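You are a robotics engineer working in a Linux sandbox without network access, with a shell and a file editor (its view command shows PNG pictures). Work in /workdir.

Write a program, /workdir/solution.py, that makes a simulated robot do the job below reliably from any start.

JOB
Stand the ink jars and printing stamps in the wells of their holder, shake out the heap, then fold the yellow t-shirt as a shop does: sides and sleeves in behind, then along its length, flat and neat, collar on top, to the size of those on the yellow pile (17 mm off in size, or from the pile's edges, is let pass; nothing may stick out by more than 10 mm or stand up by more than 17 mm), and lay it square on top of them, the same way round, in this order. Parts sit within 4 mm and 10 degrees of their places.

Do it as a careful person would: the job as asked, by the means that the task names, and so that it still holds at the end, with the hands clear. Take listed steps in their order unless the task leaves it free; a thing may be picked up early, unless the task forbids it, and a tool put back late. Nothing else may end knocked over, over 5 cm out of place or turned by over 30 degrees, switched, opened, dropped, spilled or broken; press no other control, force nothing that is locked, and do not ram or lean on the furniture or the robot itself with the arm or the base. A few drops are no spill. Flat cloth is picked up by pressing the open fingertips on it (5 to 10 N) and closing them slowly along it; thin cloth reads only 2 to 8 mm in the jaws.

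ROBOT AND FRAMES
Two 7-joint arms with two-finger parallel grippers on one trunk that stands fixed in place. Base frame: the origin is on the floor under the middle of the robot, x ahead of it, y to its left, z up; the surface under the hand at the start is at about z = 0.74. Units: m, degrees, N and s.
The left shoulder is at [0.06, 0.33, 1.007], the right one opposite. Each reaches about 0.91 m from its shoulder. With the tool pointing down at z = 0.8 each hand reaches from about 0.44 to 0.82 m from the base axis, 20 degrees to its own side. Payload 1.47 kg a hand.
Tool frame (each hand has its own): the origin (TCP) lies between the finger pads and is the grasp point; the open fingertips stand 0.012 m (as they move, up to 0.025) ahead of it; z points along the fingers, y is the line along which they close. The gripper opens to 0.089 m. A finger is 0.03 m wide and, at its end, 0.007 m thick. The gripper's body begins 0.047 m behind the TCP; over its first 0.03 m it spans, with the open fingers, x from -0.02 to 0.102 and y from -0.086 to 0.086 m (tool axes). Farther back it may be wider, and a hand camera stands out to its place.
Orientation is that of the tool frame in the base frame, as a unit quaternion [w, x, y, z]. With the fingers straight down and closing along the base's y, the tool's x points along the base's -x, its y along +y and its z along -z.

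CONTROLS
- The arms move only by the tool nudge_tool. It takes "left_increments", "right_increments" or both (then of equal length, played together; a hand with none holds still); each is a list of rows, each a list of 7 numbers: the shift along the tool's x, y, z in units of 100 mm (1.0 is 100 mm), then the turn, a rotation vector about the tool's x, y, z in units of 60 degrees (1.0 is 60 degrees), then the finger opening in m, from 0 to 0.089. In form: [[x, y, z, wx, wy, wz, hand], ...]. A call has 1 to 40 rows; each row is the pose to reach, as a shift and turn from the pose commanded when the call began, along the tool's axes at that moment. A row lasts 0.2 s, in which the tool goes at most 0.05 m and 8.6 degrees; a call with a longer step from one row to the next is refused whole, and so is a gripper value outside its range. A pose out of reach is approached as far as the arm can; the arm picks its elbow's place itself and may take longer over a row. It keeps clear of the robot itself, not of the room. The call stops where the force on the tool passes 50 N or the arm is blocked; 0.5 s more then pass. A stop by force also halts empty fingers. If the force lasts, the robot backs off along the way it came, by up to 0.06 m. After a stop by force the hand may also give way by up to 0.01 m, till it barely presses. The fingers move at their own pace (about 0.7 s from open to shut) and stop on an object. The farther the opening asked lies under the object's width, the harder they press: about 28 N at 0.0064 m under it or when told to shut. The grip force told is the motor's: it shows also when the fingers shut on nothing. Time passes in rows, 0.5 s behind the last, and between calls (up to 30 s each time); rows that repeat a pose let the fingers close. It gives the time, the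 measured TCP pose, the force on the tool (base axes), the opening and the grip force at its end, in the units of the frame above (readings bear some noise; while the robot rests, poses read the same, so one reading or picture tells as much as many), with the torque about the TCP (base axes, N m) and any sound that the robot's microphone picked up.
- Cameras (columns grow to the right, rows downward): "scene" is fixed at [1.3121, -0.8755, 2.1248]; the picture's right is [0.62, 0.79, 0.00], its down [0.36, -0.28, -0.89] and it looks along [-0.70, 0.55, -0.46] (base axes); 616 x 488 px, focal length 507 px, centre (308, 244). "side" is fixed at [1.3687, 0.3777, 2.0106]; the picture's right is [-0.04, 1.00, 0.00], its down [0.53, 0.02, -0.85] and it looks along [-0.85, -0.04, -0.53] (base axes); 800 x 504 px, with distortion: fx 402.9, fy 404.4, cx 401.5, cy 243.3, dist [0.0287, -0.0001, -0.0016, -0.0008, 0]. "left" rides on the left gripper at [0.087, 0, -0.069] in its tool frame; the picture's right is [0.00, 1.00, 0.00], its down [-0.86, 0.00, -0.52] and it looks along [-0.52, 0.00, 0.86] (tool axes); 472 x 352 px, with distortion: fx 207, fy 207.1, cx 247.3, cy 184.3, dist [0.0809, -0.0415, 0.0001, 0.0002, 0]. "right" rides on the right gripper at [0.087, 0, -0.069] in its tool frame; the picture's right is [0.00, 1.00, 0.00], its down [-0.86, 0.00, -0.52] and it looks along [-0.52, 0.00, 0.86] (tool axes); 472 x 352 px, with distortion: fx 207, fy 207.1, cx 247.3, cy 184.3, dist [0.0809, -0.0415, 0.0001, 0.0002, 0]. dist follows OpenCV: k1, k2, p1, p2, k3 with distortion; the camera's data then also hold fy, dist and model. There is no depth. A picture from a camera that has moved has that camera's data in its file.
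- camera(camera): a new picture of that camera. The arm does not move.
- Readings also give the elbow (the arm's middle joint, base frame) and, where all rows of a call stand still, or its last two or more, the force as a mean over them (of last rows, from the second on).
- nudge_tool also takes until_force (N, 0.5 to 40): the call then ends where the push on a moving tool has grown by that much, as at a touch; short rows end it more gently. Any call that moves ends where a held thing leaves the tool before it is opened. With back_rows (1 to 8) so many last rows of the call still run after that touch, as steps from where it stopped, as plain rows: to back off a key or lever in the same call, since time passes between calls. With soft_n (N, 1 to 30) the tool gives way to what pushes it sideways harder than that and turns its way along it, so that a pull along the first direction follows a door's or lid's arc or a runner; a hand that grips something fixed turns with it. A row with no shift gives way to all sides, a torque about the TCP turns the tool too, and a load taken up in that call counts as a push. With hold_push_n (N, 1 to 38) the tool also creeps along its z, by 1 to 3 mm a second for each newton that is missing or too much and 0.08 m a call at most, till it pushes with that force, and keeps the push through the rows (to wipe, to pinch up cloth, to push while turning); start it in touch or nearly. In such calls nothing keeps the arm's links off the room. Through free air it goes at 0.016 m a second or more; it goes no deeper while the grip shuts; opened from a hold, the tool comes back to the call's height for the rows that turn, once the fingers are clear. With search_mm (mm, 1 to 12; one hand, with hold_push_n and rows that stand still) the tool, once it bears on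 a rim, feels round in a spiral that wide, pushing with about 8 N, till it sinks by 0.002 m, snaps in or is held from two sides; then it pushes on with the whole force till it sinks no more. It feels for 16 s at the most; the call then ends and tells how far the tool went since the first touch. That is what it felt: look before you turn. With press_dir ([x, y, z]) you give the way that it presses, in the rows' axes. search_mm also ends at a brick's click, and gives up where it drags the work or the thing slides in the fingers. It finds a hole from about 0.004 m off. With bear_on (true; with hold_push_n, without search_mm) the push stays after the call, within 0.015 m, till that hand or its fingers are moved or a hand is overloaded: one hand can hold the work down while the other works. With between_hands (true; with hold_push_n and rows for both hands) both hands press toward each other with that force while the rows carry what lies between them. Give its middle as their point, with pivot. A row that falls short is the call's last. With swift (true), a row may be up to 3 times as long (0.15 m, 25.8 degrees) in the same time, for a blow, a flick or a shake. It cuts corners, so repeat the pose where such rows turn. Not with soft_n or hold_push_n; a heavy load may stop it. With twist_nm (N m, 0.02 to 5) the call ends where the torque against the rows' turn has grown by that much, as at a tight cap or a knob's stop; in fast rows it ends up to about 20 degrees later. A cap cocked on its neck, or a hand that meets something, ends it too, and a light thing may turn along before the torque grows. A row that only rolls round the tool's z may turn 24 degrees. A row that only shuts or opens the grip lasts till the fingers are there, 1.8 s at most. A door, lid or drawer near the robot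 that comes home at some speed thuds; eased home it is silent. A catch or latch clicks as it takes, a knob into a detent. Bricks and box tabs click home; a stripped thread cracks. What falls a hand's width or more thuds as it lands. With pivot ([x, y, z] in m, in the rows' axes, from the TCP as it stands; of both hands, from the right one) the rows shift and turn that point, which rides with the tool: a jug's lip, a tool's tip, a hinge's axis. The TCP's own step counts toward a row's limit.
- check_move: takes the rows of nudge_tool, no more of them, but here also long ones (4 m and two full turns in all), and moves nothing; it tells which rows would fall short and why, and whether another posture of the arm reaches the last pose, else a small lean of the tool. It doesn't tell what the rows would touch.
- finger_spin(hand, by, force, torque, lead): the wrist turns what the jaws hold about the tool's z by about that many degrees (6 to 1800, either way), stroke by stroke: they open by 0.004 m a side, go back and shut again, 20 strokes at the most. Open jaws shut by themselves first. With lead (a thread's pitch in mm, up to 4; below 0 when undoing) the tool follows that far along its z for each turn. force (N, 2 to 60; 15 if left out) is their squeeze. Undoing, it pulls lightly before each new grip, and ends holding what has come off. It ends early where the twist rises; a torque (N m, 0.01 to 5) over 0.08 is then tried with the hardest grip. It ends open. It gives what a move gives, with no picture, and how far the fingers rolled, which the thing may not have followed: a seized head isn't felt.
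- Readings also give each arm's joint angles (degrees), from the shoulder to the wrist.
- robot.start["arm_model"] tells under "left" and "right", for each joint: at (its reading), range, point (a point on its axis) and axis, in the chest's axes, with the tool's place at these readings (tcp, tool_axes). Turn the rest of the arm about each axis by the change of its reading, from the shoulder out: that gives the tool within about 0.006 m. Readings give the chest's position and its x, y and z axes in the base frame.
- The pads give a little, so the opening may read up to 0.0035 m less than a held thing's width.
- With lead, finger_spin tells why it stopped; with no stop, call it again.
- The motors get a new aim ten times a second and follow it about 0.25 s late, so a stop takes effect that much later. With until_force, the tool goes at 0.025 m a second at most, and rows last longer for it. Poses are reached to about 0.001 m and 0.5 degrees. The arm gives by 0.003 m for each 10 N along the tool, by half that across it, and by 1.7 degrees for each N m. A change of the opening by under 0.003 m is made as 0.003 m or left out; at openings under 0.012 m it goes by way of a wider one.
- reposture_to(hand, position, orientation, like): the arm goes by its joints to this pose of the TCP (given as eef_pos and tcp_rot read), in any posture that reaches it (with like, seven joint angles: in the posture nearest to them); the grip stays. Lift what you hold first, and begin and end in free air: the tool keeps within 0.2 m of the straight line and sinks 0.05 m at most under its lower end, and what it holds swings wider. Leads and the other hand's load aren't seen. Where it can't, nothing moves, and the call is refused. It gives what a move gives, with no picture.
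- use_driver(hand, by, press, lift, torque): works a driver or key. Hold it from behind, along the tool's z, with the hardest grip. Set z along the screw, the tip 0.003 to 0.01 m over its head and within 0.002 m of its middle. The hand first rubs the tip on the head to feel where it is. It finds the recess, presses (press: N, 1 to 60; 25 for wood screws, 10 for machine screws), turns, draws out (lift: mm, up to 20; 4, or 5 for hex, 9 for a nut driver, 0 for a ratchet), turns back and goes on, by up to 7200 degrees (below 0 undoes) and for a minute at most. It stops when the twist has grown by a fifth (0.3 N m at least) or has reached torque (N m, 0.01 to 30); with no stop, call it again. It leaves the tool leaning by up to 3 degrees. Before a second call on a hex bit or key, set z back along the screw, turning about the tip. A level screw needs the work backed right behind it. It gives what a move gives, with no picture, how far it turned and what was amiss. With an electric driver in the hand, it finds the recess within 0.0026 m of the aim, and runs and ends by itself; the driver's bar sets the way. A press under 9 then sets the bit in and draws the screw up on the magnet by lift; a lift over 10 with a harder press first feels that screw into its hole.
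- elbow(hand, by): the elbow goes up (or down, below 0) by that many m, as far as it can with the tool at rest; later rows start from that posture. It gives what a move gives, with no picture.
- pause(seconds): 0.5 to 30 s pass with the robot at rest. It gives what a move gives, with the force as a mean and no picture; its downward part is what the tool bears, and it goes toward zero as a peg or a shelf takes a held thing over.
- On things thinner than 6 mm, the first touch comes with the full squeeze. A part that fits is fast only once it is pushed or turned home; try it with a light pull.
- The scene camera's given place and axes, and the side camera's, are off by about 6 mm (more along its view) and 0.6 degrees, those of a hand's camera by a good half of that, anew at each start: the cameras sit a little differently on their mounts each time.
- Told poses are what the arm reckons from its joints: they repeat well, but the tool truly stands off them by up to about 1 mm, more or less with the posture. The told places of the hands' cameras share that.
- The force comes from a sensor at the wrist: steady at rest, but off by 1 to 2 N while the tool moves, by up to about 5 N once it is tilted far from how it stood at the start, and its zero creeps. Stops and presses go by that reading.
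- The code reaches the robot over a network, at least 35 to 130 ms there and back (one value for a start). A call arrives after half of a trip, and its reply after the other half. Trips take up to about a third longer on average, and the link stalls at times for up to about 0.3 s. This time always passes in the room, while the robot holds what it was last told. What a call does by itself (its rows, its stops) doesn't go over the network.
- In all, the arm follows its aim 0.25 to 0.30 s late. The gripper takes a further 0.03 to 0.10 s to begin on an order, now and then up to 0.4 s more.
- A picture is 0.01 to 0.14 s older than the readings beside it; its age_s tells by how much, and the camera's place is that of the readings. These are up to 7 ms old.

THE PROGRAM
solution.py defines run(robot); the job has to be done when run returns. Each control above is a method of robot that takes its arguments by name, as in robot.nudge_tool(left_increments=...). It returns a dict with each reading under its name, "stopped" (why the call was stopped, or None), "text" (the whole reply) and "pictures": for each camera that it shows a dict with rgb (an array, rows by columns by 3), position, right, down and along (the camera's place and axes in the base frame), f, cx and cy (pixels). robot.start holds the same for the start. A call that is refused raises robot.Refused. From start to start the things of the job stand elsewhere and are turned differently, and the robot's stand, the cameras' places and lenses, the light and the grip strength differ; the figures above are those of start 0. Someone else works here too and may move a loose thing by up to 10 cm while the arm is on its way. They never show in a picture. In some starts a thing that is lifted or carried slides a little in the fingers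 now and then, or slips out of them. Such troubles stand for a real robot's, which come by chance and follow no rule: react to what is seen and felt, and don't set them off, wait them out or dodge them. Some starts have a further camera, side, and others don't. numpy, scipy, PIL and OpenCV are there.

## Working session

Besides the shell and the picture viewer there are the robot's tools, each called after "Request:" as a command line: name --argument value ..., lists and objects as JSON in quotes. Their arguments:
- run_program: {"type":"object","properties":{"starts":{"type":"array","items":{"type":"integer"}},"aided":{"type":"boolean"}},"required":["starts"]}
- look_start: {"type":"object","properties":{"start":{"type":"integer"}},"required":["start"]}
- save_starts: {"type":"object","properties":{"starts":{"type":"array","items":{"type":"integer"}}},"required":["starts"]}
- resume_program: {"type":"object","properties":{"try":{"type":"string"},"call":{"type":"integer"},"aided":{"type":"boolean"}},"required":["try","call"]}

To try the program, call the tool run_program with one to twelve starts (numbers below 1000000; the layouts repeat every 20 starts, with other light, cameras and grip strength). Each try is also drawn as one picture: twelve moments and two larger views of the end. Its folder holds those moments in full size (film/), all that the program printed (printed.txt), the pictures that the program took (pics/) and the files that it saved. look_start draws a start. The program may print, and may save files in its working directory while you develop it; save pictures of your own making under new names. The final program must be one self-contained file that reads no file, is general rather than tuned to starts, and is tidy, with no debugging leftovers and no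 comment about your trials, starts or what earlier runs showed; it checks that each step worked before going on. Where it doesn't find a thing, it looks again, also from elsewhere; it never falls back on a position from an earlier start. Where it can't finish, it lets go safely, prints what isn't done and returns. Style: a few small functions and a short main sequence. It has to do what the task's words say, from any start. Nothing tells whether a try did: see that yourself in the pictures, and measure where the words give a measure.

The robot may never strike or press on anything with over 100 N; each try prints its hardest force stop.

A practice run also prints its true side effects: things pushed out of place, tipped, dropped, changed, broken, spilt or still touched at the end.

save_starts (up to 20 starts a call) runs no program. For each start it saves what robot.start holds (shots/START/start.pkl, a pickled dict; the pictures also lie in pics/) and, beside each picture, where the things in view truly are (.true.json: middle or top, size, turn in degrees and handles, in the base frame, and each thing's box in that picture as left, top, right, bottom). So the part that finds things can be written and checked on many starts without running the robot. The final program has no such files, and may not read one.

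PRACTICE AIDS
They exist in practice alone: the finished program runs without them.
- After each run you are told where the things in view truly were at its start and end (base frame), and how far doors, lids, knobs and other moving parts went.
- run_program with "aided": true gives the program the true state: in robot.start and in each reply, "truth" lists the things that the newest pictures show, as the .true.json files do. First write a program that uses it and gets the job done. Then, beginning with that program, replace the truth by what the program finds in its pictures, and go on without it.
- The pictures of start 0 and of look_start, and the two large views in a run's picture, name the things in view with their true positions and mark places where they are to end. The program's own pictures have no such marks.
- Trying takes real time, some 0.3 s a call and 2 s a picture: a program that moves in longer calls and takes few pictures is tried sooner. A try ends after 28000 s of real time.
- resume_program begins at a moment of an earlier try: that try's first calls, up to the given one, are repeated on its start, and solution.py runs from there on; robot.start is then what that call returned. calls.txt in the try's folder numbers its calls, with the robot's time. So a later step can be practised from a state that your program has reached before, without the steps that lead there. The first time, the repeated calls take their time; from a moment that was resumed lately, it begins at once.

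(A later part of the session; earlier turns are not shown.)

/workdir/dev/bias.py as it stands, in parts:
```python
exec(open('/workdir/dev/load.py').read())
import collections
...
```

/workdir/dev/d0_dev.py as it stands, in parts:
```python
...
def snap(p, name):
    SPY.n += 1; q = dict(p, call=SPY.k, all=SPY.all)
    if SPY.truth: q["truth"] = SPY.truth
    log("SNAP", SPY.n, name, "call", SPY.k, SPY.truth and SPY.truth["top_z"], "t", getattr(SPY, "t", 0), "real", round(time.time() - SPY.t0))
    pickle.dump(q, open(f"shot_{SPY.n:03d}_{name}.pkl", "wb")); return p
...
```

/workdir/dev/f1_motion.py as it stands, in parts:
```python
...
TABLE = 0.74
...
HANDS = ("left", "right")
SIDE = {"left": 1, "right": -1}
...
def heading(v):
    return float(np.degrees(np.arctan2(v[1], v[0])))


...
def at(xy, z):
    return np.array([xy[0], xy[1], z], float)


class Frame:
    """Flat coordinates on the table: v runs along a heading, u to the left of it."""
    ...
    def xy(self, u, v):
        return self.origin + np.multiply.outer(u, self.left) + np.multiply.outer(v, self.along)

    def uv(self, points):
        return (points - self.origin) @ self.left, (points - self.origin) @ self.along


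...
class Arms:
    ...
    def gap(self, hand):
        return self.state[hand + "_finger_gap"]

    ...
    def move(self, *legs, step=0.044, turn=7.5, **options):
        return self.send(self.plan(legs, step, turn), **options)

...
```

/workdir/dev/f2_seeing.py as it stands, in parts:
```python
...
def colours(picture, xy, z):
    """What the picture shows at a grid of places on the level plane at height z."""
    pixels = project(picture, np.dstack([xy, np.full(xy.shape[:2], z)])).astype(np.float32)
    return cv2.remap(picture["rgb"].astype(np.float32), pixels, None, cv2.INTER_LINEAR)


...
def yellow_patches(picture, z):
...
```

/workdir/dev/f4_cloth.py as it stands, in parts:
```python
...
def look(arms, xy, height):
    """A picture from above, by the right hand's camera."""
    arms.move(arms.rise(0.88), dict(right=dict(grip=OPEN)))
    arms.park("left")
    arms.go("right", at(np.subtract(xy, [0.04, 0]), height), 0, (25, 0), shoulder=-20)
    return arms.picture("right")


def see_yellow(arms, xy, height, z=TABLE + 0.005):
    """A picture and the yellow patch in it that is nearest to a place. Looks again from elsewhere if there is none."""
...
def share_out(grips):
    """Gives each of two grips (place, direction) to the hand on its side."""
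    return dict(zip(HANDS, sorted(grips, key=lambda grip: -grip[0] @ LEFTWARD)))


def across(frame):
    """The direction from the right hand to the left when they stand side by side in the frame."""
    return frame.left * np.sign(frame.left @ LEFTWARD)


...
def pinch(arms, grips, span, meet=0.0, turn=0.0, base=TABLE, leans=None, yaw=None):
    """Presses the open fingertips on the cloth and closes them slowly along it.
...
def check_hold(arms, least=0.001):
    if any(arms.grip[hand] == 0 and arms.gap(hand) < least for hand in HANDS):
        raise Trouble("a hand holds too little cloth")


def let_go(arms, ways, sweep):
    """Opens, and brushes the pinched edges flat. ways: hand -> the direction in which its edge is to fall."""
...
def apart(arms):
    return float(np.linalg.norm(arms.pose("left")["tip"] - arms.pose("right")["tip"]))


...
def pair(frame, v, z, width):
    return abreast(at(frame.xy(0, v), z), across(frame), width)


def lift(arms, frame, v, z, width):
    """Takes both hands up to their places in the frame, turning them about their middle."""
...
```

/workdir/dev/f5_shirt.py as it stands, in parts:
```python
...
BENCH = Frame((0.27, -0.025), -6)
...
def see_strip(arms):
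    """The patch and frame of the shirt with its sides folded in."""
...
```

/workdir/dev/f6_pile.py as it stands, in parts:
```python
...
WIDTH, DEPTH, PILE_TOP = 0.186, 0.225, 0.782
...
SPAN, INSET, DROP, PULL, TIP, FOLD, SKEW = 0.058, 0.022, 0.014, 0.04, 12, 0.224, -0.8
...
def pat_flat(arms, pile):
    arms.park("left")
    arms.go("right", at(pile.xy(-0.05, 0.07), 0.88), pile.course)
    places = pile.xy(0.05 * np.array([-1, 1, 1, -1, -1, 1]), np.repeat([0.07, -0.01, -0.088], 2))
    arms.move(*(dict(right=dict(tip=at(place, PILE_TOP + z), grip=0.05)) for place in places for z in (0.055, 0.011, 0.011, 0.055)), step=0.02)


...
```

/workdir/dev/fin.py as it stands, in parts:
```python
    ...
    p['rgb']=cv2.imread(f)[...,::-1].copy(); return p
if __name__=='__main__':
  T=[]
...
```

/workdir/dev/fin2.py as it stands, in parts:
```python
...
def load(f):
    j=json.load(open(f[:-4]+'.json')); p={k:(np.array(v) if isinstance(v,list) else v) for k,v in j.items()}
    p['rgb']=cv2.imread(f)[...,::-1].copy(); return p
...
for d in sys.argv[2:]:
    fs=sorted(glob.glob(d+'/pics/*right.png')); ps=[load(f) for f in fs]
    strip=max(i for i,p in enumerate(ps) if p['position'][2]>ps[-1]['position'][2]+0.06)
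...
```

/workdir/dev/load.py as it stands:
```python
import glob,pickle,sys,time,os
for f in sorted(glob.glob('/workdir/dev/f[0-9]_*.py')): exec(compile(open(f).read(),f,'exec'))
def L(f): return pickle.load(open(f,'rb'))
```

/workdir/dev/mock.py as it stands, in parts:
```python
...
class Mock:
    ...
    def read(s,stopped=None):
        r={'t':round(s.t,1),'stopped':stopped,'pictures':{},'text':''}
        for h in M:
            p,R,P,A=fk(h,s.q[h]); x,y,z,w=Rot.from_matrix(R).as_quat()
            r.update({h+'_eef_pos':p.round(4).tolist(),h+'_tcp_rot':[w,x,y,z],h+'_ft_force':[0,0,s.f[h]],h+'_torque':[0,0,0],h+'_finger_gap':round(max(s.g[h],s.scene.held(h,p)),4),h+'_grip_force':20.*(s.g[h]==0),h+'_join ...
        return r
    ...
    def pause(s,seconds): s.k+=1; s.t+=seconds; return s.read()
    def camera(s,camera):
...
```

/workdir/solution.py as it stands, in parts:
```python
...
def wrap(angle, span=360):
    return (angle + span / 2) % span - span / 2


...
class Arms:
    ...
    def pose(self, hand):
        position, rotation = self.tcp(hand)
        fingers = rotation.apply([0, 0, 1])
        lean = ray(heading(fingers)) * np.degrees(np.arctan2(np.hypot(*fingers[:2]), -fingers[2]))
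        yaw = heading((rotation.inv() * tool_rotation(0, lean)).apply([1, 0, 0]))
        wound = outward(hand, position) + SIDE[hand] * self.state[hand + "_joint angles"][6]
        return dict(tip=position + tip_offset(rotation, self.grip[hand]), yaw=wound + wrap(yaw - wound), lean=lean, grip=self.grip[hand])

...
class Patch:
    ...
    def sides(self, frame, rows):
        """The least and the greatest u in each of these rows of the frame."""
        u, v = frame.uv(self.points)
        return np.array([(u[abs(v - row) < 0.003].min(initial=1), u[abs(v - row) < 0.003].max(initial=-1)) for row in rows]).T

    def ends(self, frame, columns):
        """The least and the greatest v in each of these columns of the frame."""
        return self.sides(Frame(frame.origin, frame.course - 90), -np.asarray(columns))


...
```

View /tmp/fin2.png

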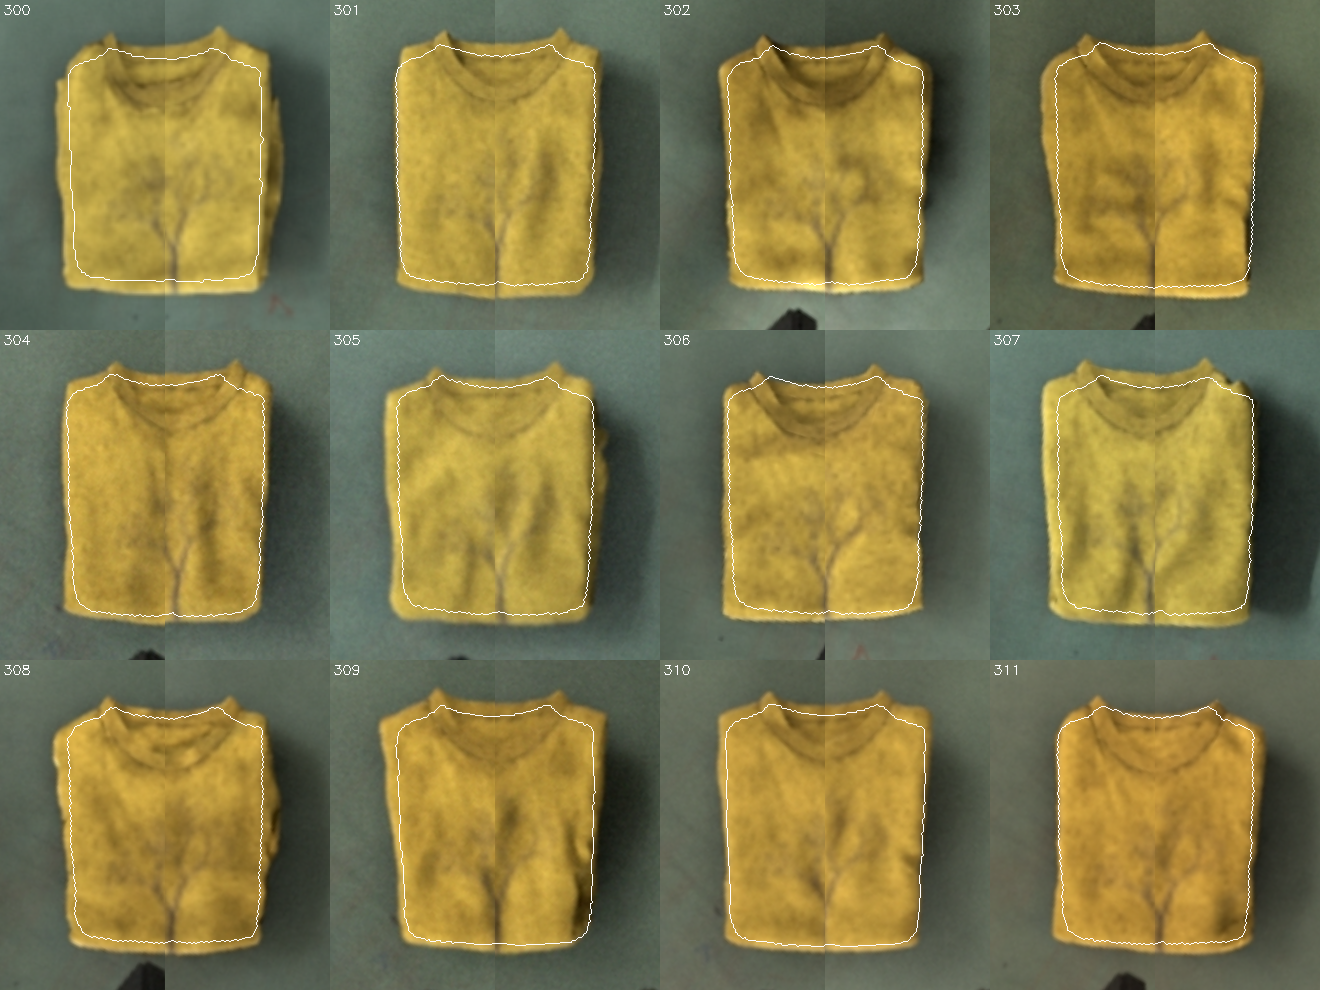

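```bash
cd /workdir/dev; cat > bias2.py <<'EOF'
exec(open('/workdir/dev/load.py').read())
T=[]
def tile(p,fr,z,box,marks,name):
    g=np.linspace(0.15,-0.15,440); im=colours(p,fr.xy(*np.meshgrid(g,g)),z)
    im=(im*min(2,215/np.percentile(im[...,0],97))).clip(0,255).astype(np.uint8)[...,::-1].copy(); k=439/0.3
    q=min(yellow_patches(p,z),key=lambda q:np.linalg.norm(q.centre-fr.origin)); u,v=fr.uv(q.rim.astype(float))
    cv2.polylines(im,[np.round(np.stack([219.5-u*k,219.5-v*k],1)).astype(np.int32)],True,(255,255,255),1)
    cv2.rectangle(im,(round(219.5-.0945*k),round(219.5-.1145*k)),(round(219.5+.0945*k),round(219.5+.1145*k)),(255,0,255),1)
    for m in marks:
        u,v=fr.uv(np.array(m[:2])); cv2.circle(im,(round(219.5-u*k),round(219.5-v*k)),2,(0,0,255),-1)
    cv2.putText(im,name,(3,14),0,0.45,(255,255,255),1); T.append(im)
for d in ('024_start204','024_start205','024_start212'):
    fs=sorted(glob.glob(f'../runs/{d}/shot_*.pkl')); i=[k for k,f in enumerate(fs) if 'stereo' in f][0]
    for f in (fs[i-4],fs[i]):
        p=L(f); pl=[x for x in p['all'] if 'folded' in x['name']][0]; fr=Frame(pl['centre'][:2],pl['yaw']+90); t=p.get('truth')
        on='stereo' in f
        tile(p,fr,0.792 if on else 0.772,None,t['corners']+[t['neck']] if on else [],f[8:])
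cv2.imwrite('/tmp/b.png',np.vstack([np.hstack(T[0::2]),np.hstack(T[1::2])]))
EOF
python3 bias2.py
```

```text
(no output)
```

View /tmp/b.png

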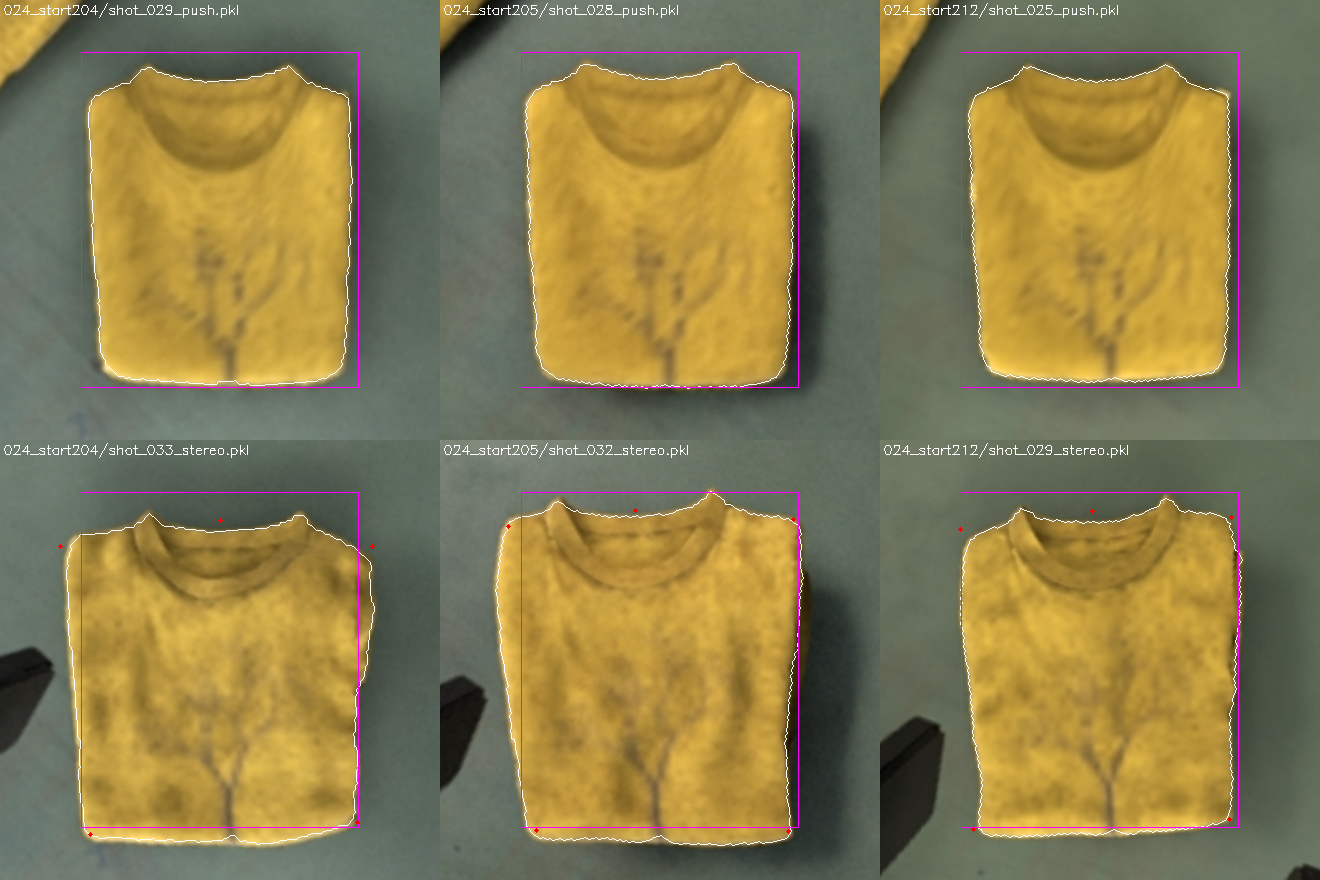

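```bash
cd /workdir/dev; cat > prof.py <<'EOF'
"""Width profiles of strip and stack from the program's own pictures."""
exec(open('/workdir/dev/load.py').read())
import json
def load(f):
    j=json.load(open(f[:-4]+'.json')); p={k:(np.array(v) if isinstance(v,list) else v) for k,v in j.items()}
    p['rgb']=cv2.imread(f)[...,::-1].copy(); return p
def aim(p,z=0.79): return (p['position']+p['along']*(z-p['position'][2])/p['along'][2])[:2]
def near(p,z,xy): return min(yellow_patches(p,z),key=lambda q:np.linalg.norm(q.centre-xy))
def strip_frame(patch):
    frame=BENCH
    for _ in range(2):
        v = frame.uv(patch.points)[1]; rows = np.linspace(v.min(), v.max(), 44)[3:-6]
        slope, offset = theilslopes(patch.sides(frame, rows).mean(0), rows, method="joint")[:2]
        frame = Frame(frame.xy(offset, 0), frame.course + np.degrees(np.arctan(slope)))
    return Frame(frame.xy(0, np.median(patch.ends(frame, np.arange(-0.06, 0.06, 0.01))[0]) + 0.001), frame.course)
def I(x): return ' '.join('%4.0f'%(1e3*a) for a in np.ravel(x))
def tile(p,fr,z,h=0.15,w=0.13,k=900):
    im=colours(p,fr.xy(*np.meshgrid(np.linspace(w,-w,int(2*w*k)),np.linspace(h,-h,int(2*h*k)))),z)
    return (im*min(2,205/np.percentile(im[...,0],97))).clip(0,255).astype(np.uint8)[...,::-1].copy()
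if __name__=='__main__':
  T=[]
  for d in sys.argv[2:]:
    fs=sorted(glob.glob(d+'/pics/*right.png')); ps=[load(f) for f in fs]
    zs=np.array([p['position'][2] for p in ps])
    ks=[i for i in range(1,len(ps)-2) if 1.2<zs[i]<1.27 and zs[i-1]<1.17 and zs[i+1]<1.17 and zs[i+2]<1.17 and aim(ps[i])[1]>-0.12 and aim(ps[i+1])[1]<-0.12]
    if not ks: print(d,'none'); continue
    k=ks[0]; bare=ps[k-1]
    try:
        pa=near(bare,0.774,aim(bare)); ce,sz,an=cv2.minAreaRect(pa.rim); an+=90*(sz[1]>sz[0]); an=wrap(an,180); fr=Frame(np.array(ce),an)
        sp=near(ps[k],0.748,aim(ps[k])); sf=strip_frame(sp); r,l=sp.sides(sf,[0.02,0.1,0.2,0.26,0.32,0.37]); 
        rows=[-0.095,-0.05,0,0.04,0.075]; s=''
        pairs=[]
        for p in ps[k+1:]:
            if np.linalg.norm(aim(p)-fr.origin)<0.16 and p['position'][2]<1.17 and len(pairs)<4: pairs.append(p)
            else: break
        for a,b in zip(pairs[::2],pairs[1::2]):
            A,B=near(a,0.792,fr.origin),near(b,0.792,fr.origin); L_,R_=A.sides(fr,rows)[1],B.sides(fr,rows)[0]; (ua,va),(ub,vb)=fr.uv(A.points),fr.uv(B.points)
            s+=' | '+I(L_-R_)+' max'+I(ua.max()-ub.min())+' len'+I((np.ptp(va)+np.ptp(vb))/2)+' f'+I((va.min()+vb.min())/2)
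        print(d[8:],I(l-r),'L'+I(sf.uv(sp.points)[1].max()),s)
        t=tile(ps[k],Frame(sf.xy(0,0.21),sf.course),0.748,0.24); cv2.putText(t,d.split('start')[-1],(3,14),0,0.45,(255,255,255),1)
        a,b=tile(pairs[0],fr,0.792),tile(pairs[1],fr,0.792); T.append(np.vstack([t,np.hstack([a[:,:117],b[:,117:]])]))
    except Exception as e: print(d,repr(e))
  while len(T)%6: T.append(0*T[0])
  cv2.imwrite(sys.argv[1],np.vstack([np.hstack(T[i:i+6]) for i in range(0,len(T),6)]))
EOF
python3 prof.py /tmp/p22.png ../runs/022_*; python3 prof.py /tmp/p23.png ../runs/023_*;  python3 prof.py /tmp/p24.png ../runs/024_*; python3 prof.py /tmp/p27.png ../runs/027_*; diff old/022b/f5_shirt.py f5_shirt.py; grep -n "^LINE\|^STRIP_W\|^SPAN" ../runs/02[2347]_start*/solution.py | awk -F: '{split($1,a,"/"); print substr(a[3],1,3), $3}' | sort | uniq -c
```

```text
022_start0  191  189  180  177  179  186 L 428  |  176  180  186  190  192 max 192 len 247 f-124 |  176  180  184  192  192 max 194 len 247 f-124
022_start1  192  182  168  162  158  158 L 426  |  171  177  184  190  187 max 195 len 239 f-119 |  171  176  185  190  188 max 194 len 239 f-119
022_start10  196  191  181  177  178  173 L 428  |  180  181  186  190  197 max 198 len 237 f-115 |  182  184  191  195  197 max 200 len 235 f-115
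022_start11  196  192  176  170  171  168 L 425  |  173  174  182  192  197 max 198 len 241 f-122 |  175  179  188  196  197 max 199 len 241 f-124
022_start2  186  177  169  161  167  166 L 419  |  174  177  183  193  196 max 196 len 237 f-113 |  171  175  183  192  192 max 193 len 235 f-114
../runs/022_start3 none
022_start4  198  190  178  174  172  176 L 418  |  178  179  186  192  191 max 194 len 241 f-118 |  188  185  192  198  195 max 200 len 241 f-119
022_start5  191  183  171  161  165  165 L 412  |  178  175  181  191  190 max 192 len 235 f-112 |  176  175  182  191  187 max 191 len 236 f-114
022_start6  181  185  185  179  181  183 L 422  |  186  189  192  200  198 max 206 len 236 f-116 |  188  192  197  205  200 max 208 len 236 f-116
022_start7  177  175  174  167  167  167 L 423  |  176  176  179  188  190 max 191 len 235 f-120 |  176  178  180  189  189 max 191 len 234 f-120
022_start8  183  179  173  167  169  169 L 421  |  173  182  194  205  205 max 208 len 232 f-116 |  170  181  192  203  202 max 204 len 230 f-116
022_start9  194  190  174  168  169  165 L 420  |  180  180  191  193  195 max 197 len 229 f-116 |  177  180  190  195  192 max 195 len 230 f-117
023_start100  193  181  171  159  165  177 L 427  |  165  173  183  189  193 max 194 len 235 f-115 |  168  173  183  185  191 max 191 len 236 f-116
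023_start101  187  182  177  173  175  174 L 427  |  172  178  194  205  202 max 207 len 234 f-121 |  173  178  192  201  196 max 204 len 236 f-122
023_start102  188  182  173  165  166  165 L 436  |  169  176  185  193  197 max 199 len 236 f-122 |  169  177  186  189  189 max 193 len 236 f-122
023_start103  186  180  174  170  174  179 L 428  |  172  177  191  199  201 max 202 len 232 f-119 |  173  178  192  193  192 max 196 len 231 f-119
023_start112  178  185  188  188  185  178 L 418  |  186  187  199  205  203 max 206 len 240 f-120 |  188  189  199  201  196 max 204 len 238 f-121
023_start113  191  182  171  165  164  165 L 426  |  174  174  179  181  186 max 186 len 233 f-118
023_start114  189  185  175  175  179  181 L 431  |  178  182  194  204  210 max 211 len 235 f-124 |  182  182  190  200  202 max 204 len 236 f-124
023_start115  189  185  179  173  175  175 L 427  |  177  180  187  192  198 max 202 len 238 f-115 |  178  180  185  188  194 max 197 len 240 f-115
023_start116  175  177  175  165  169  173 L 421  |  175  180  180  188  188 max 195 len 238 f-118
023_start117  186  182  176  171  171  174 L 418  |  180  182  194  206  202 max 208 len 235 f-117 |  182  184  196  202  200 max 204 len 235 f-118
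023_start118  184  174  168  162  167  167 L 423  |  170  175  178  186  190 max 191 len 233 f-115
023_start119  188  184  176  170  170  168 L 429  |  171  175  181  186  190 max 190 len 237 f-122
024_start117  184  179  171  163  175  169 L 415  |  175  181  187  193  195 max 202 len 233 f-120 |  177  179  189  195  195 max 201 len 234 f-121
024_start119  200  188  176  174  176  178 L 418  |  176  180  190  199  199 max 200 len 242 f-119 |  179  182  193  199  196 max 200 len 241 f-120
024_start204  188  189  185  178  177  167 L 423  |  186  183  201  208  210 max 211 len 229 f-121 |  187  189  201  210  207 max 211 len 230 f-123
024_start205  198  189  179  173  171  168 L 431  |  176  176  191  201  200 max 203 len 243 f-123 |  179  184  197  205  205 max 208 len 243 f-123
../runs/024_start206 none
024_start207  184  182  176  172  172  175 L 427  |  177  174  180  188  194 max 198 len 235 f-120 |  179  177  186  191  195 max 201 len 237 f-121
024_start208  183  179  171  163  171  173 L 416  |  179  177  183  193  193 max 195 len 233 f-115 |  177  178  184  193  193 max 195 len 231 f-114
../runs/024_start209 none
024_start210  196  182  171  163  170  169 L 422  |  173  180  199  203  211 max 211 len 240 f-121 |  173  182  201  204  211 max 213 len 239 f-121
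024_start211  190  180  170  166  166  166 L 430  |  172  185  213  230  228 max 234 len 234 f-119 |  177  193  217  227  222 max 228 len 235 f-120
024_start212  193  186  178  172  172  168 L 434  |  175  176  189  195  198 max 199 len 241 f-122 |  178  180  189  198  198 max 199 len 241 f-122
../runs/024_start214 none
027_start300  197  188  172  173  174  173 L 412  |  178  186  202  204  196 max 208 len 237 f-115 |  182  190  202  200  190 max 203 len 237 f-115
027_start301  193  185  169  171  173  175 L 418  |  178  178  185  184  185 max 188 len 241 f-121
027_start302  185  177  173  169  171  173 L 423  |  174  179  182  190  191 max 193 len 232 f-114
027_start303  188  180  175  170  176  180 L 432  |  176  174  188  201  208 max 208 len 243 f-123 |  176  174  190  199  201 max 203 len 244 f-122
027_start304  189  183  175  174  178  177 L 421  |  178  178  184  187  187 max 190 len 236 f-116
027_start305  196  190  178  174  172  174 L 418  |  179  182  195  197  186 max 201 len 233 f-116 |  179  182  196  194  188 max 200 len 234 f-116
027_start306  188  180  174  166  168  162 L 416  |  180  179  178  182  183 max 185 len 230 f-114
027_start307  184  180  176  172  172  172 L 423  |  179  179  188  191  192 max 194 len 239 f-117 |  179  180  189  192  191 max 192 len 240 f-118
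027_start308  186  179  177  173  173  169 L 420  |  172  179  197  201  199 max 206 len 232 f-117 |  172  180  195  199  196 max 204 len 232 f-117
027_start309  186  180  172  163  165  165 L 427  |  166  176  187  197  203 max 205 len 237 f-115 |  166  177  189  197  203 max 205 len 238 f-116
027_start310  183  179  178  173  173  177 L 431  |  174  176  183  188  193 max 194 len 235 f-116
027_start311  183  181  177  169  173  171 L 424  |  181  178  183  188  191 max 193 len 234 f-118
130c130
< STRIP_WIDTHS, STRIP_SLACK = np.array([0.19, 0.18, 0.17]), np.array([0.017, 0.014, 0.012])
---
> STRIP_WIDTHS, STRIP_SLACK = np.array([0.185, 0.179, 0.17]), np.array([0.021, 0.016, 0.012])
156c156
<     STROKE_MOVE(arms, legs)
---
>     arms.move(*legs, step=0.022)
183,184c183,184
<     for attempt in range(5):
<         patch, frame = spread(arms, "tangled" if attempt else last)
---
>     for attempt in range(6):
>         patch, frame = spread(arms, last)
191c191
<                 if all(abs(excess) < STRIP_SLACK + 0.002 * attempt) and not FORCE("refold"):
---
>                 if all(abs(excess) < STRIP_SLACK + 0.002 * attempt):
193c193,194
<                 line, farther = patch.sides(frame, [0.02, 0.37])[0] + REBITE, farther - (1.5 * (excess[::2] + 0.006)).clip(-0.03, 0.03)
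---
>                 line, farther = patch.sides(frame, [0.02, 0.37])[0] + REBITE, farther - (1.5 * (excess[::2] + 0.011)).clip(-0.03, 0.03)
>             last = "tangled"
195a197
>             last = "laid"
     12 022 LINE, FARTHER, REBITE = (-0.07, -0.064), (0, -0.068), 0.03
     12 022 SPAN, INSET, DROP, PULL, TIP, FOLD, SKEW = 0.058, 0.022, 0.014, 0.04, 12, 0.224, -0.8
     12 022 STRIP_WIDTHS, STRIP_SLACK = np.array([0.19, 0.18, 0.17]), np.array([0.017, 0.014, 0.012])
     12 023 LINE, FARTHER, REBITE = (-0.07, -0.064), (0, -0.068), 0.03
     12 023 SPAN, INSET, DROP, PULL, TIP, FOLD, SKEW = 0.058, 0.022, 0.014, 0.04, 12, 0.224, -0.8
     12 023 STRIP_WIDTHS, STRIP_SLACK = np.array([0.19, 0.18, 0.17]), np.array([0.017, 0.014, 0.012])
     12 024 LINE, FARTHER, REBITE = (-0.07, -0.064), (0.008, -0.078), 0.03
     12 024 SPAN, INSET, DROP, PULL, TIP, FOLD, SKEW = 0.058, 0.022, 0.014, 0.04, 12, 0.224, -0.8
     12 024 STRIP_WIDTHS, STRIP_SLACK = np.array([0.185, 0.18, 0.167]), np.array([0.021, 0.015, 0.013])
     12 027 LINE, FARTHER, REBITE = (-0.07, -0.064), (0, -0.068), 0.03
     12 027 SPAN, INSET, DROP, PULL, TIP, FOLD, SKEW = 0.058, 0.022, 0.014, 0.04, 12, 0.224, -0.8
     12 027 STRIP_WIDTHS, STRIP_SLACK = np.array([0.185, 0.179, 0.17]), np.array([0.021, 0.016, 0.012])
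```

View /tmp/p27.png

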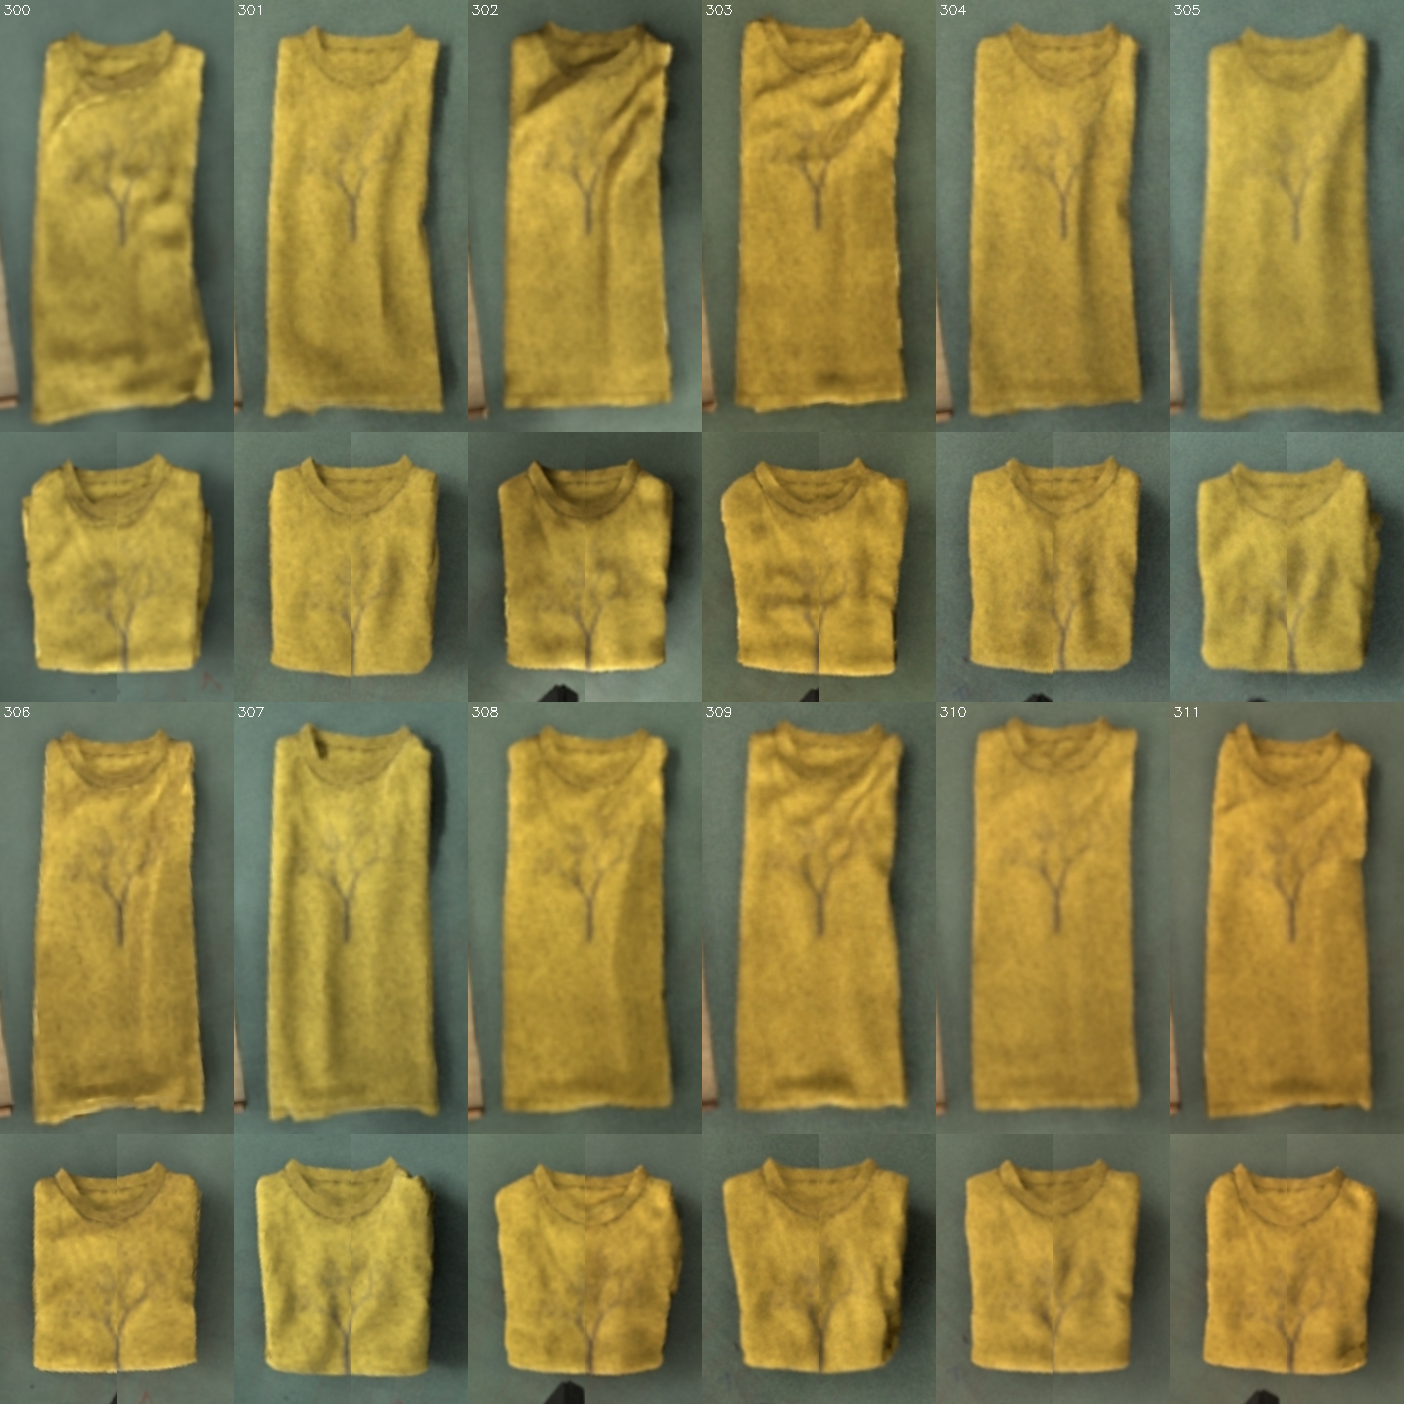

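```bash
cd /workdir/dev; cp ../solution.py old/solution_027.py; nproc; cat mk.py; cat > ../solution.py <<'EOF'
import time
def run(robot):
    print("begin", time.time() % 10000)
    robot.pause(seconds=3)
    print("end", time.time() % 10000)
EOF
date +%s | awk '{print $1 % 10000}'; for d in ../runs/027_*; do python3 - $d <<'EOF'
import sys
L=[l.split() for l in open(sys.argv[1]+'/calls.txt') if l[0].isdigit()]
c=[(int(l[0]),l[1]) for l in L if l[-1]=='camera']
print(sys.argv[1][-3:],c[-9:])
EOF
done; head -3 ../runs/027_start309/calls.txt
```

```text
2
import sys, pickle, glob
K={tuple(pickle.load(open(f'/workdir/shots/{i}/start.pkl','rb'))['left_eef_pos'][:2]):i for i in range(20)}
src=''.join(open(f).read()+'\n' for f in sorted(glob.glob('/workdir/dev/f[0-9]_*.py'))+['/workdir/dev/d0_dev.py']+sys.argv[1:])
src+=f"\nKEYS={K}\ndef start_no(robot):\n    p=robot.start['left_eef_pos']\n    return KEYS[min(KEYS,key=lambda k:abs(k[0]-p[0])+abs(k[1]-p[1]))]\n"
compile(src,'s','exec'); open('/workdir/solution.py','w').write(src)
6346
300 [(264, '494.4'), (267, '498.8'), (275, '519.1'), (278, '521.8'), (297, '579.9'), (300, '582.6'), (310, '618.0'), (313, '620.9'), (321, '640.3')]
301 [(156, '293.9'), (171, '328.9'), (187, '369.4'), (190, '373.1'), (198, '391.7'), (201, '394.6'), (220, '452.3'), (223, '455.2'), (231, '472.2')]
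302 [(182, '305.7'), (198, '346.6'), (201, '351.2'), (204, '354.4'), (212, '374.3'), (215, '377.5'), (235, '436.9'), (238, '439.6'), (246, '460.2')]
303 [(173, '314.1'), (176, '316.2'), (184, '336.9'), (187, '340.6'), (206, '399.0'), (209, '401.6'), (217, '429.0'), (220, '431.6'), (228, '451.9')]
304 [(311, '621.8'), (326, '662.7'), (329, '667.3'), (332, '670.5'), (340, '688.3'), (343, '691.3'), (361, '748.9'), (364, '752.2'), (372, '770.0')]
305 [(186, '325.8'), (189, '328.7'), (197, '348.5'), (200, '351.3'), (220, '405.7'), (223, '409.0'), (231, '437.2'), (234, '439.8'), (242, '457.9')]
306 [(195, '324.2'), (210, '356.9'), (213, '361.3'), (216, '364.8'), (224, '383.9'), (227, '387.6'), (245, '445.0'), (248, '448.4'), (256, '467.1')]
307 [(245, '434.8'), (248, '438.0'), (256, '458.5'), (259, '462.3'), (277, '525.9'), (280, '528.9'), (288, '559.2'), (291, '562.3'), (299, '578.5')]
308 [(157, '287.4'), (160, '291.3'), (168, '309.9'), (171, '313.5'), (190, '370.7'), (193, '374.1'), (201, '401.0'), (204, '403.8'), (212, '423.3')]
309 [(167, '304.1'), (170, '307.2'), (178, '327.5'), (181, '330.5'), (199, '386.5'), (202, '389.8'), (210, '419.3'), (213, '422.7'), (221, '443.6')]
310 [(207, '351.4'), (223, '390.9'), (226, '394.6'), (229, '397.0'), (237, '416.1'), (240, '419.6'), (259, '478.8'), (262, '482.0'), (270, '504.7')]
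311 [(167, '293.8'), (183, '329.1'), (186, '332.8'), (189, '335.1'), (197, '355.2'), (200, '358.1'), (218, '414.3'), (221, '417.9'), (229, '438.2')]
1 3.3 s reposture_to
2 9.4 s reposture_to
3 9.6 s camera
```

Request:
resume_program --try "027_start309" --call 12

```text
start 309: the program ran to its end; ended at 34 s after 1 calls; force stops 0; side effects: none; picture: runs/028_start309/film.png
truly, at the start (base frame, m): fabric ink jar middle [0.315, 0.128, 0.775], turned -90.0 degrees; fabric ink jar middle [0.383, 0.14, 0.775], turned -90.0 degrees; fabric ink jar middle [0.451, 0.128, 0.775], turned -90.0 degrees; printing stamp middle [0.516, 0.133, 0.767], turned -90.0 degrees; printing stamp middle [0.572, 0.133, 0.767], turned -90.0 degrees; yellow t-shirt middle [0.317, -0.151, 0.772], its own corners (two of the hem, then the upper outer ends) [[0.396, -0.147, 0.741], [0.324, -0.156, 0.741], [0.268, -0.053, 0.741], [0.372, -0.228, 0.741]], the middle of its top edge [0.233, -0.129, 0.745], 21% lying open; ink holder middle [0.44, 0.246, 0.757], turned -90.0 degrees; ink board middle [0.44, 0.188, 0.748], turned -90.0 degrees
truly, at the end (base frame, m): fabric ink jar middle [0.315, 0.128, 0.775], turned -90.0 degrees; fabric ink jar middle [0.383, 0.14, 0.775], turned -90.0 degrees; fabric ink jar middle [0.451, 0.128, 0.775], turned -90.0 degrees; printing stamp middle [0.516, 0.133, 0.767], turned -90.0 degrees; printing stamp middle [0.572, 0.133, 0.767], turned -90.0 degrees; yellow t-shirt middle [0.317, -0.151, 0.772], its own corners (two of the hem, then the upper outer ends) [[0.396, -0.147, 0.741], [0.324, -0.156, 0.741], [0.268, -0.053, 0.741], [0.372, -0.228, 0.741]], the middle of its top edge [0.233, -0.129, 0.745],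 21% lying open; ink board middle [0.44, 0.188, 0.748], turned -90.0 degrees; ink holder middle [0.44, 0.246, 0.757], turned -90.0 degrees; folded yellow t-shirt middle [0.621, -0.659, 0.771], turned -109.0 degrees; folded yellow t-shirt middle [0.619, -0.654, 0.75], turned -111.0 degrees
begin 6489.264408826828
end 6491.793865680695
```

Request:
resume_program --try "027_start303" --call 12

```text
start 303: the program ran to its end; ended at 32 s after 1 calls; force stops 0; side effects: none; picture: runs/029_start303/film.png
truly, at the start (base frame, m): fabric ink jar middle [0.315, 0.128, 0.775], turned -90.0 degrees; fabric ink jar middle [0.383, 0.14, 0.775], turned -90.0 degrees; fabric ink jar middle [0.451, 0.128, 0.775], turned -90.0 degrees; printing stamp middle [0.516, 0.133, 0.767], turned -90.0 degrees; printing stamp middle [0.572, 0.133, 0.767], turned -90.0 degrees; yellow t-shirt middle [0.323, -0.133, 0.772], its own corners (two of the hem, then the upper outer ends) [[0.244, -0.138, 0.741], [0.316, -0.129, 0.741], [0.372, -0.231, 0.741], [0.268, -0.056, 0.741]], the middle of its top edge [0.407, -0.155, 0.745], 21% lying open; ink holder middle [0.44, 0.246, 0.757], turned -90.0 degrees; ink board middle [0.44, 0.188, 0.748], turned -90.0 degrees
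truly, at the end (base frame, m): fabric ink jar middle [0.315, 0.128, 0.775], turned -90.0 degrees; fabric ink jar middle [0.383, 0.14, 0.775], turned -90.0 degrees; fabric ink jar middle [0.451, 0.128, 0.775], turned -90.0 degrees; printing stamp middle [0.516, 0.133, 0.767], turned -90.0 degrees; printing stamp middle [0.572, 0.133, 0.767], turned -90.0 degrees; yellow t-shirt middle [0.323, -0.133, 0.772], its own corners (two of the hem, then the upper outer ends) [[0.244, -0.138, 0.741], [0.316, -0.129, 0.741], [0.372, -0.231, 0.741], [0.268, -0.056, 0.741]], the middle of its top edge [0.407, -0.155, 0.745], 21% lying open; ink board middle [0.44, 0.188, 0.748], turned -90.0 degrees; ink holder middle [0.44, 0.246, 0.757], turned -90.0 degrees; folded yellow t-shirt middle [0.58, -0.718, 0.771], turned -94.0 degrees; folded yellow t-shirt middle [0.579, -0.718, 0.75], turned -97.0 degrees
begin 6583.405228376389
end 6585.4995720386505
```

```bash
cd /workdir/dev; cat > e20.py <<'EOF'
def fold_x(arms, pile, patch, frame):
    fold = patch.ends(frame, np.arange(-0.07, 0.07, 0.005))[1].max() - P["fold"]
    right, left = patch.sides(frame, [fold])[:, 0]
    mid = (left + right) / 2 + P["shift"]
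    grips = [(frame.xy(mid + side * P["half"], fold - SPAN / 2), frame.along) for side in (1, -1)]
    pinch(arms, share_out(grips), SPAN, meet=0.5, leans={hand: -SIDE[hand] * P["lean"] * frame.left for hand in HANDS}, yaw=heading(-across(frame)))
    print("gaps", [arms.gap(h) for h in HANDS], "w", round(left - right, 3))
    laid, width = Frame(pile.xy(0.001 + P["shift"], SPAN / 2 - P["at"]), pile.course + SKEW), apart(arms)
    def abreast_(middle, line, width):
        k = np.clip((middle[2] - PILE_TOP - P["z0"]) / 0.1, 0, 1) if DOWN else np.clip((middle[2] - TABLE - 0.02) / 0.06, 0, 1)
        base = max(14, P["lean"])
        return {hand: dict(tip=middle + at(SIDE[hand] * line * (width + k * P["dw"]) / 2, SIDE[hand] * k * P["dz"] / 2), lean=-SIDE[hand] * (base + k * P[hand]) * line) for hand in HANDS}
    globals()["abreast"] = abreast_
    lift(arms, frame, fold, PILE_TOP + 0.24, width)
    lift(arms, laid, 0.2 + PULL, PILE_TOP + 0.24, width - P["dw"] * 0)
    if P["peek"]:
        for c in ("left", "right"): snap(SPY.camera(camera=c)["pictures"][c], "rawhang" + c)
    DOWN.append(1)
    legs = [pair(laid, v, PILE_TOP + z, width) for v, z in ((0.2 + PULL, 0.2 - PULL / 2), (0.13 + PULL / 2, 0.15), (0.05 + PULL * 0.7, 0.06), (0.01 + PULL / 2, 0.027), (0, DROP))]
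    for leg in legs[-2:]:
        for hand in HANDS:
            leg[hand]["lean"] = leg[hand]["lean"] + TIP * laid.along
    arms.move({"rows": 3}, *legs, step=0.022)
    check_hold(arms)
    let_go(arms, {hand: -laid.along for hand in HANDS}, 0)
DOWN = []
def profile(arms, pile):
    A, B = (see_yellow(arms, pile.xy(side * 0.1, 0.03), 1.04, 0.792)[1] for side in (1, -1))
    rows = [-0.095, -0.05, 0, 0.04, 0.07]; L_, R_ = A.sides(pile, rows)[1], B.sides(pile, rows)[0]; (ua, va), (ub, vb) = pile.uv(A.points), pile.uv(B.points)
    I = lambda x: " ".join("%.0f" % (1e3 * a) for a in np.ravel(x))
    print("L", I(L_), "R", I(-R_), "W", I(L_ - R_), "max", I(ua.max() - ub.min()), "v", I([(va.min() + vb.min()) / 2, (va.max() + vb.max()) / 2]))
    t = SPY.truth
    if t: print("top", t["top_z"], "corners", I(np.transpose(pile.uv(np.array(t["corners"])[:, :2]))), "own", I(np.transpose(pile.uv(np.array(t["own_corners"])[:, :2]))))
P = dict(fold=0.214, at=0.114, half=0.068, shift=0, lean=8, left=0, right=0, dw=0, dz=0, z0=0.05, peek=False, pat=False)
def body(spy, n):
    arms = Arms(spy)
    patch, frame = see_strip(arms)
    pl = [x for x in SPY.all if "folded" in x["name"]][0]
    pile = Frame(pl["centre"][:2], wrap(pl["yaw"] + 90))
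    fold_x(arms, pile, patch, frame)
    profile(arms, pile)
    if P["pat"]:
        pat_flat(arms, pile); profile(arms, pile)
EOF
cat > var.sh <<'EOF'
#!/bin/sh
cd /workdir/dev; echo "P.update($1)" > /tmp/var.py; python3 mk.py e20.py /tmp/var.py
EOF
sh var.sh "left=16, right=16, peek=True, pat=True"
```

```text
(no output)
```

Request:
resume_program --try "027_start309" --call 180 --aided true

```text
start 309: the program ran to its end; ended at 332 s after 3 calls; force stops 0; side effects: tee pile was pushed out of place; picture: runs/030_start309/film.png
truly, at the start (base frame, m): fabric ink jar middle [0.315, 0.128, 0.775], turned -90.0 degrees; fabric ink jar middle [0.383, 0.14, 0.775], turned -90.0 degrees; fabric ink jar middle [0.451, 0.128, 0.775], turned -90.0 degrees; printing stamp middle [0.516, 0.133, 0.767], turned -90.0 degrees; printing stamp middle [0.572, 0.133, 0.767], turned -90.0 degrees; yellow t-shirt middle [0.317, -0.151, 0.772], its own corners (two of the hem, then the upper outer ends) [[0.396, -0.147, 0.741], [0.324, -0.156, 0.741], [0.268, -0.053, 0.741], [0.372, -0.228, 0.741]], the middle of its top edge [0.233, -0.129, 0.745], 21% lying open; ink holder middle [0.44, 0.246, 0.757], turned -90.0 degrees; ink board middle [0.44, 0.188, 0.748], turned -90.0 degrees
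truly, at the end (base frame, m): fabric ink jar middle [0.318, 0.243, 0.781], turned -90.0 degrees; fabric ink jar middle [0.38, 0.244, 0.781], turned -89.0 degrees; fabric ink jar middle [0.442, 0.243, 0.781], turned -90.0 degrees; printing stamp middle [0.503, 0.245, 0.773], turned -91.0 degrees; printing stamp middle [0.558, 0.245, 0.773], turned -89.0 degrees; yellow t-shirt middle [0.481, -0.049, 0.748], its own corners (two of the hem, then the upper outer ends) [[0.261, 0.003, 0.742], [0.256, -0.068, 0.748], [0.599, -0.003, 0.746], [0.579, -0.13, 0.741]], the middle of its top edge [0.672, -0.081, 0.742], 50% lying open; ink holder middle [0.437, 0.245, 0.757], turned -90.0 degrees; ink board middle [0.439, 0.187, 0.748], turned -90.0 degrees
EXC IndexError('list index out of range')
```

```bash
cd /workdir/dev; python3 - <<'EOF'
s=open('e20.py').read()
s=s.replace('''    patch, frame = see_strip(arms)
    pl = [x for x in SPY.all if "folded" in x["name"]][0]
''','''    patch, frame = see_strip(arms)
    if not [x for x in SPY.all if "folded" in x["name"]]: look(arms, np.array([0.48, -0.3]), 1.04)
    pl = [x for x in SPY.all if "folded" in x["name"]][0]
''')
open('e20.py','w').write(s)
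EOF
sh var.sh "left=16, right=16, peek=True, pat=True"
```

```text
(no output)
```

Request:
resume_program --try "027_start309" --call 180 --aided true

```text
start 309: the program ran to its end; ended at 408 s after 36 calls; force stops 0; side effects: tee pile was pushed out of place; picture: runs/031_start309/film.png
truly, at the start (base frame, m): fabric ink jar middle [0.315, 0.128, 0.775], turned -90.0 degrees; fabric ink jar middle [0.383, 0.14, 0.775], turned -90.0 degrees; fabric ink jar middle [0.451, 0.128, 0.775], turned -90.0 degrees; printing stamp middle [0.516, 0.133, 0.767], turned -90.0 degrees; printing stamp middle [0.572, 0.133, 0.767], turned -90.0 degrees; yellow t-shirt middle [0.317, -0.151, 0.772], its own corners (two of the hem, then the upper outer ends) [[0.396, -0.147, 0.741], [0.324, -0.156, 0.741], [0.268, -0.053, 0.741], [0.372, -0.228, 0.741]], the middle of its top edge [0.233, -0.129, 0.745], 21% lying open; ink holder middle [0.44, 0.246, 0.757], turned -90.0 degrees; ink board middle [0.44, 0.188, 0.748], turned -90.0 degrees
truly, at the end (base frame, m): fabric ink jar middle [0.318, 0.243, 0.781], turned -90.0 degrees; fabric ink jar middle [0.38, 0.244, 0.781], turned -89.0 degrees; fabric ink jar middle [0.442, 0.243, 0.781], turned -90.0 degrees; printing stamp middle [0.503, 0.245, 0.773], turned -91.0 degrees; printing stamp middle [0.558, 0.245, 0.773], turned -89.0 degrees; yellow t-shirt middle [0.561, -0.343, 0.794], its own corners (two of the hem, then the upper outer ends) [[0.619, -0.258, 0.79], [0.653, -0.31, 0.785], [0.569, -0.283, 0.796], [0.624, -0.326, 0.794]], the middle of its top edge [0.649, -0.278, 0.783], 28% lying open; folded yellow t-shirt middle [0.564, -0.335, 0.771], turned -49.0 degrees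; ink holder middle [0.437, 0.245, 0.757], turned -90.0 degrees; folded yellow t-shirt middle [0.56, -0.341, 0.75], turned -51.0 degrees; ink board middle [0.439, 0.187, 0.748], turned -90.0 degrees
gaps [0.0067, 0.0085] w 0.167
L 86 91 93 93 95 R 81 85 93 97 103 W 167 176 186 190 198 max 200 v -116 110
top 0.817 corners -89 -104 -107 88 78 99 80 -103 own 23 91 -38 81 37 39 -31 50
L 89 92 93 93 96 R 85 88 96 99 104 W 175 180 189 192 200 max 201 v -116 110
top 0.813 corners -92 -105 -108 89 78 98 81 -105 own 22 92 -40 84 36 38 -33 51
```

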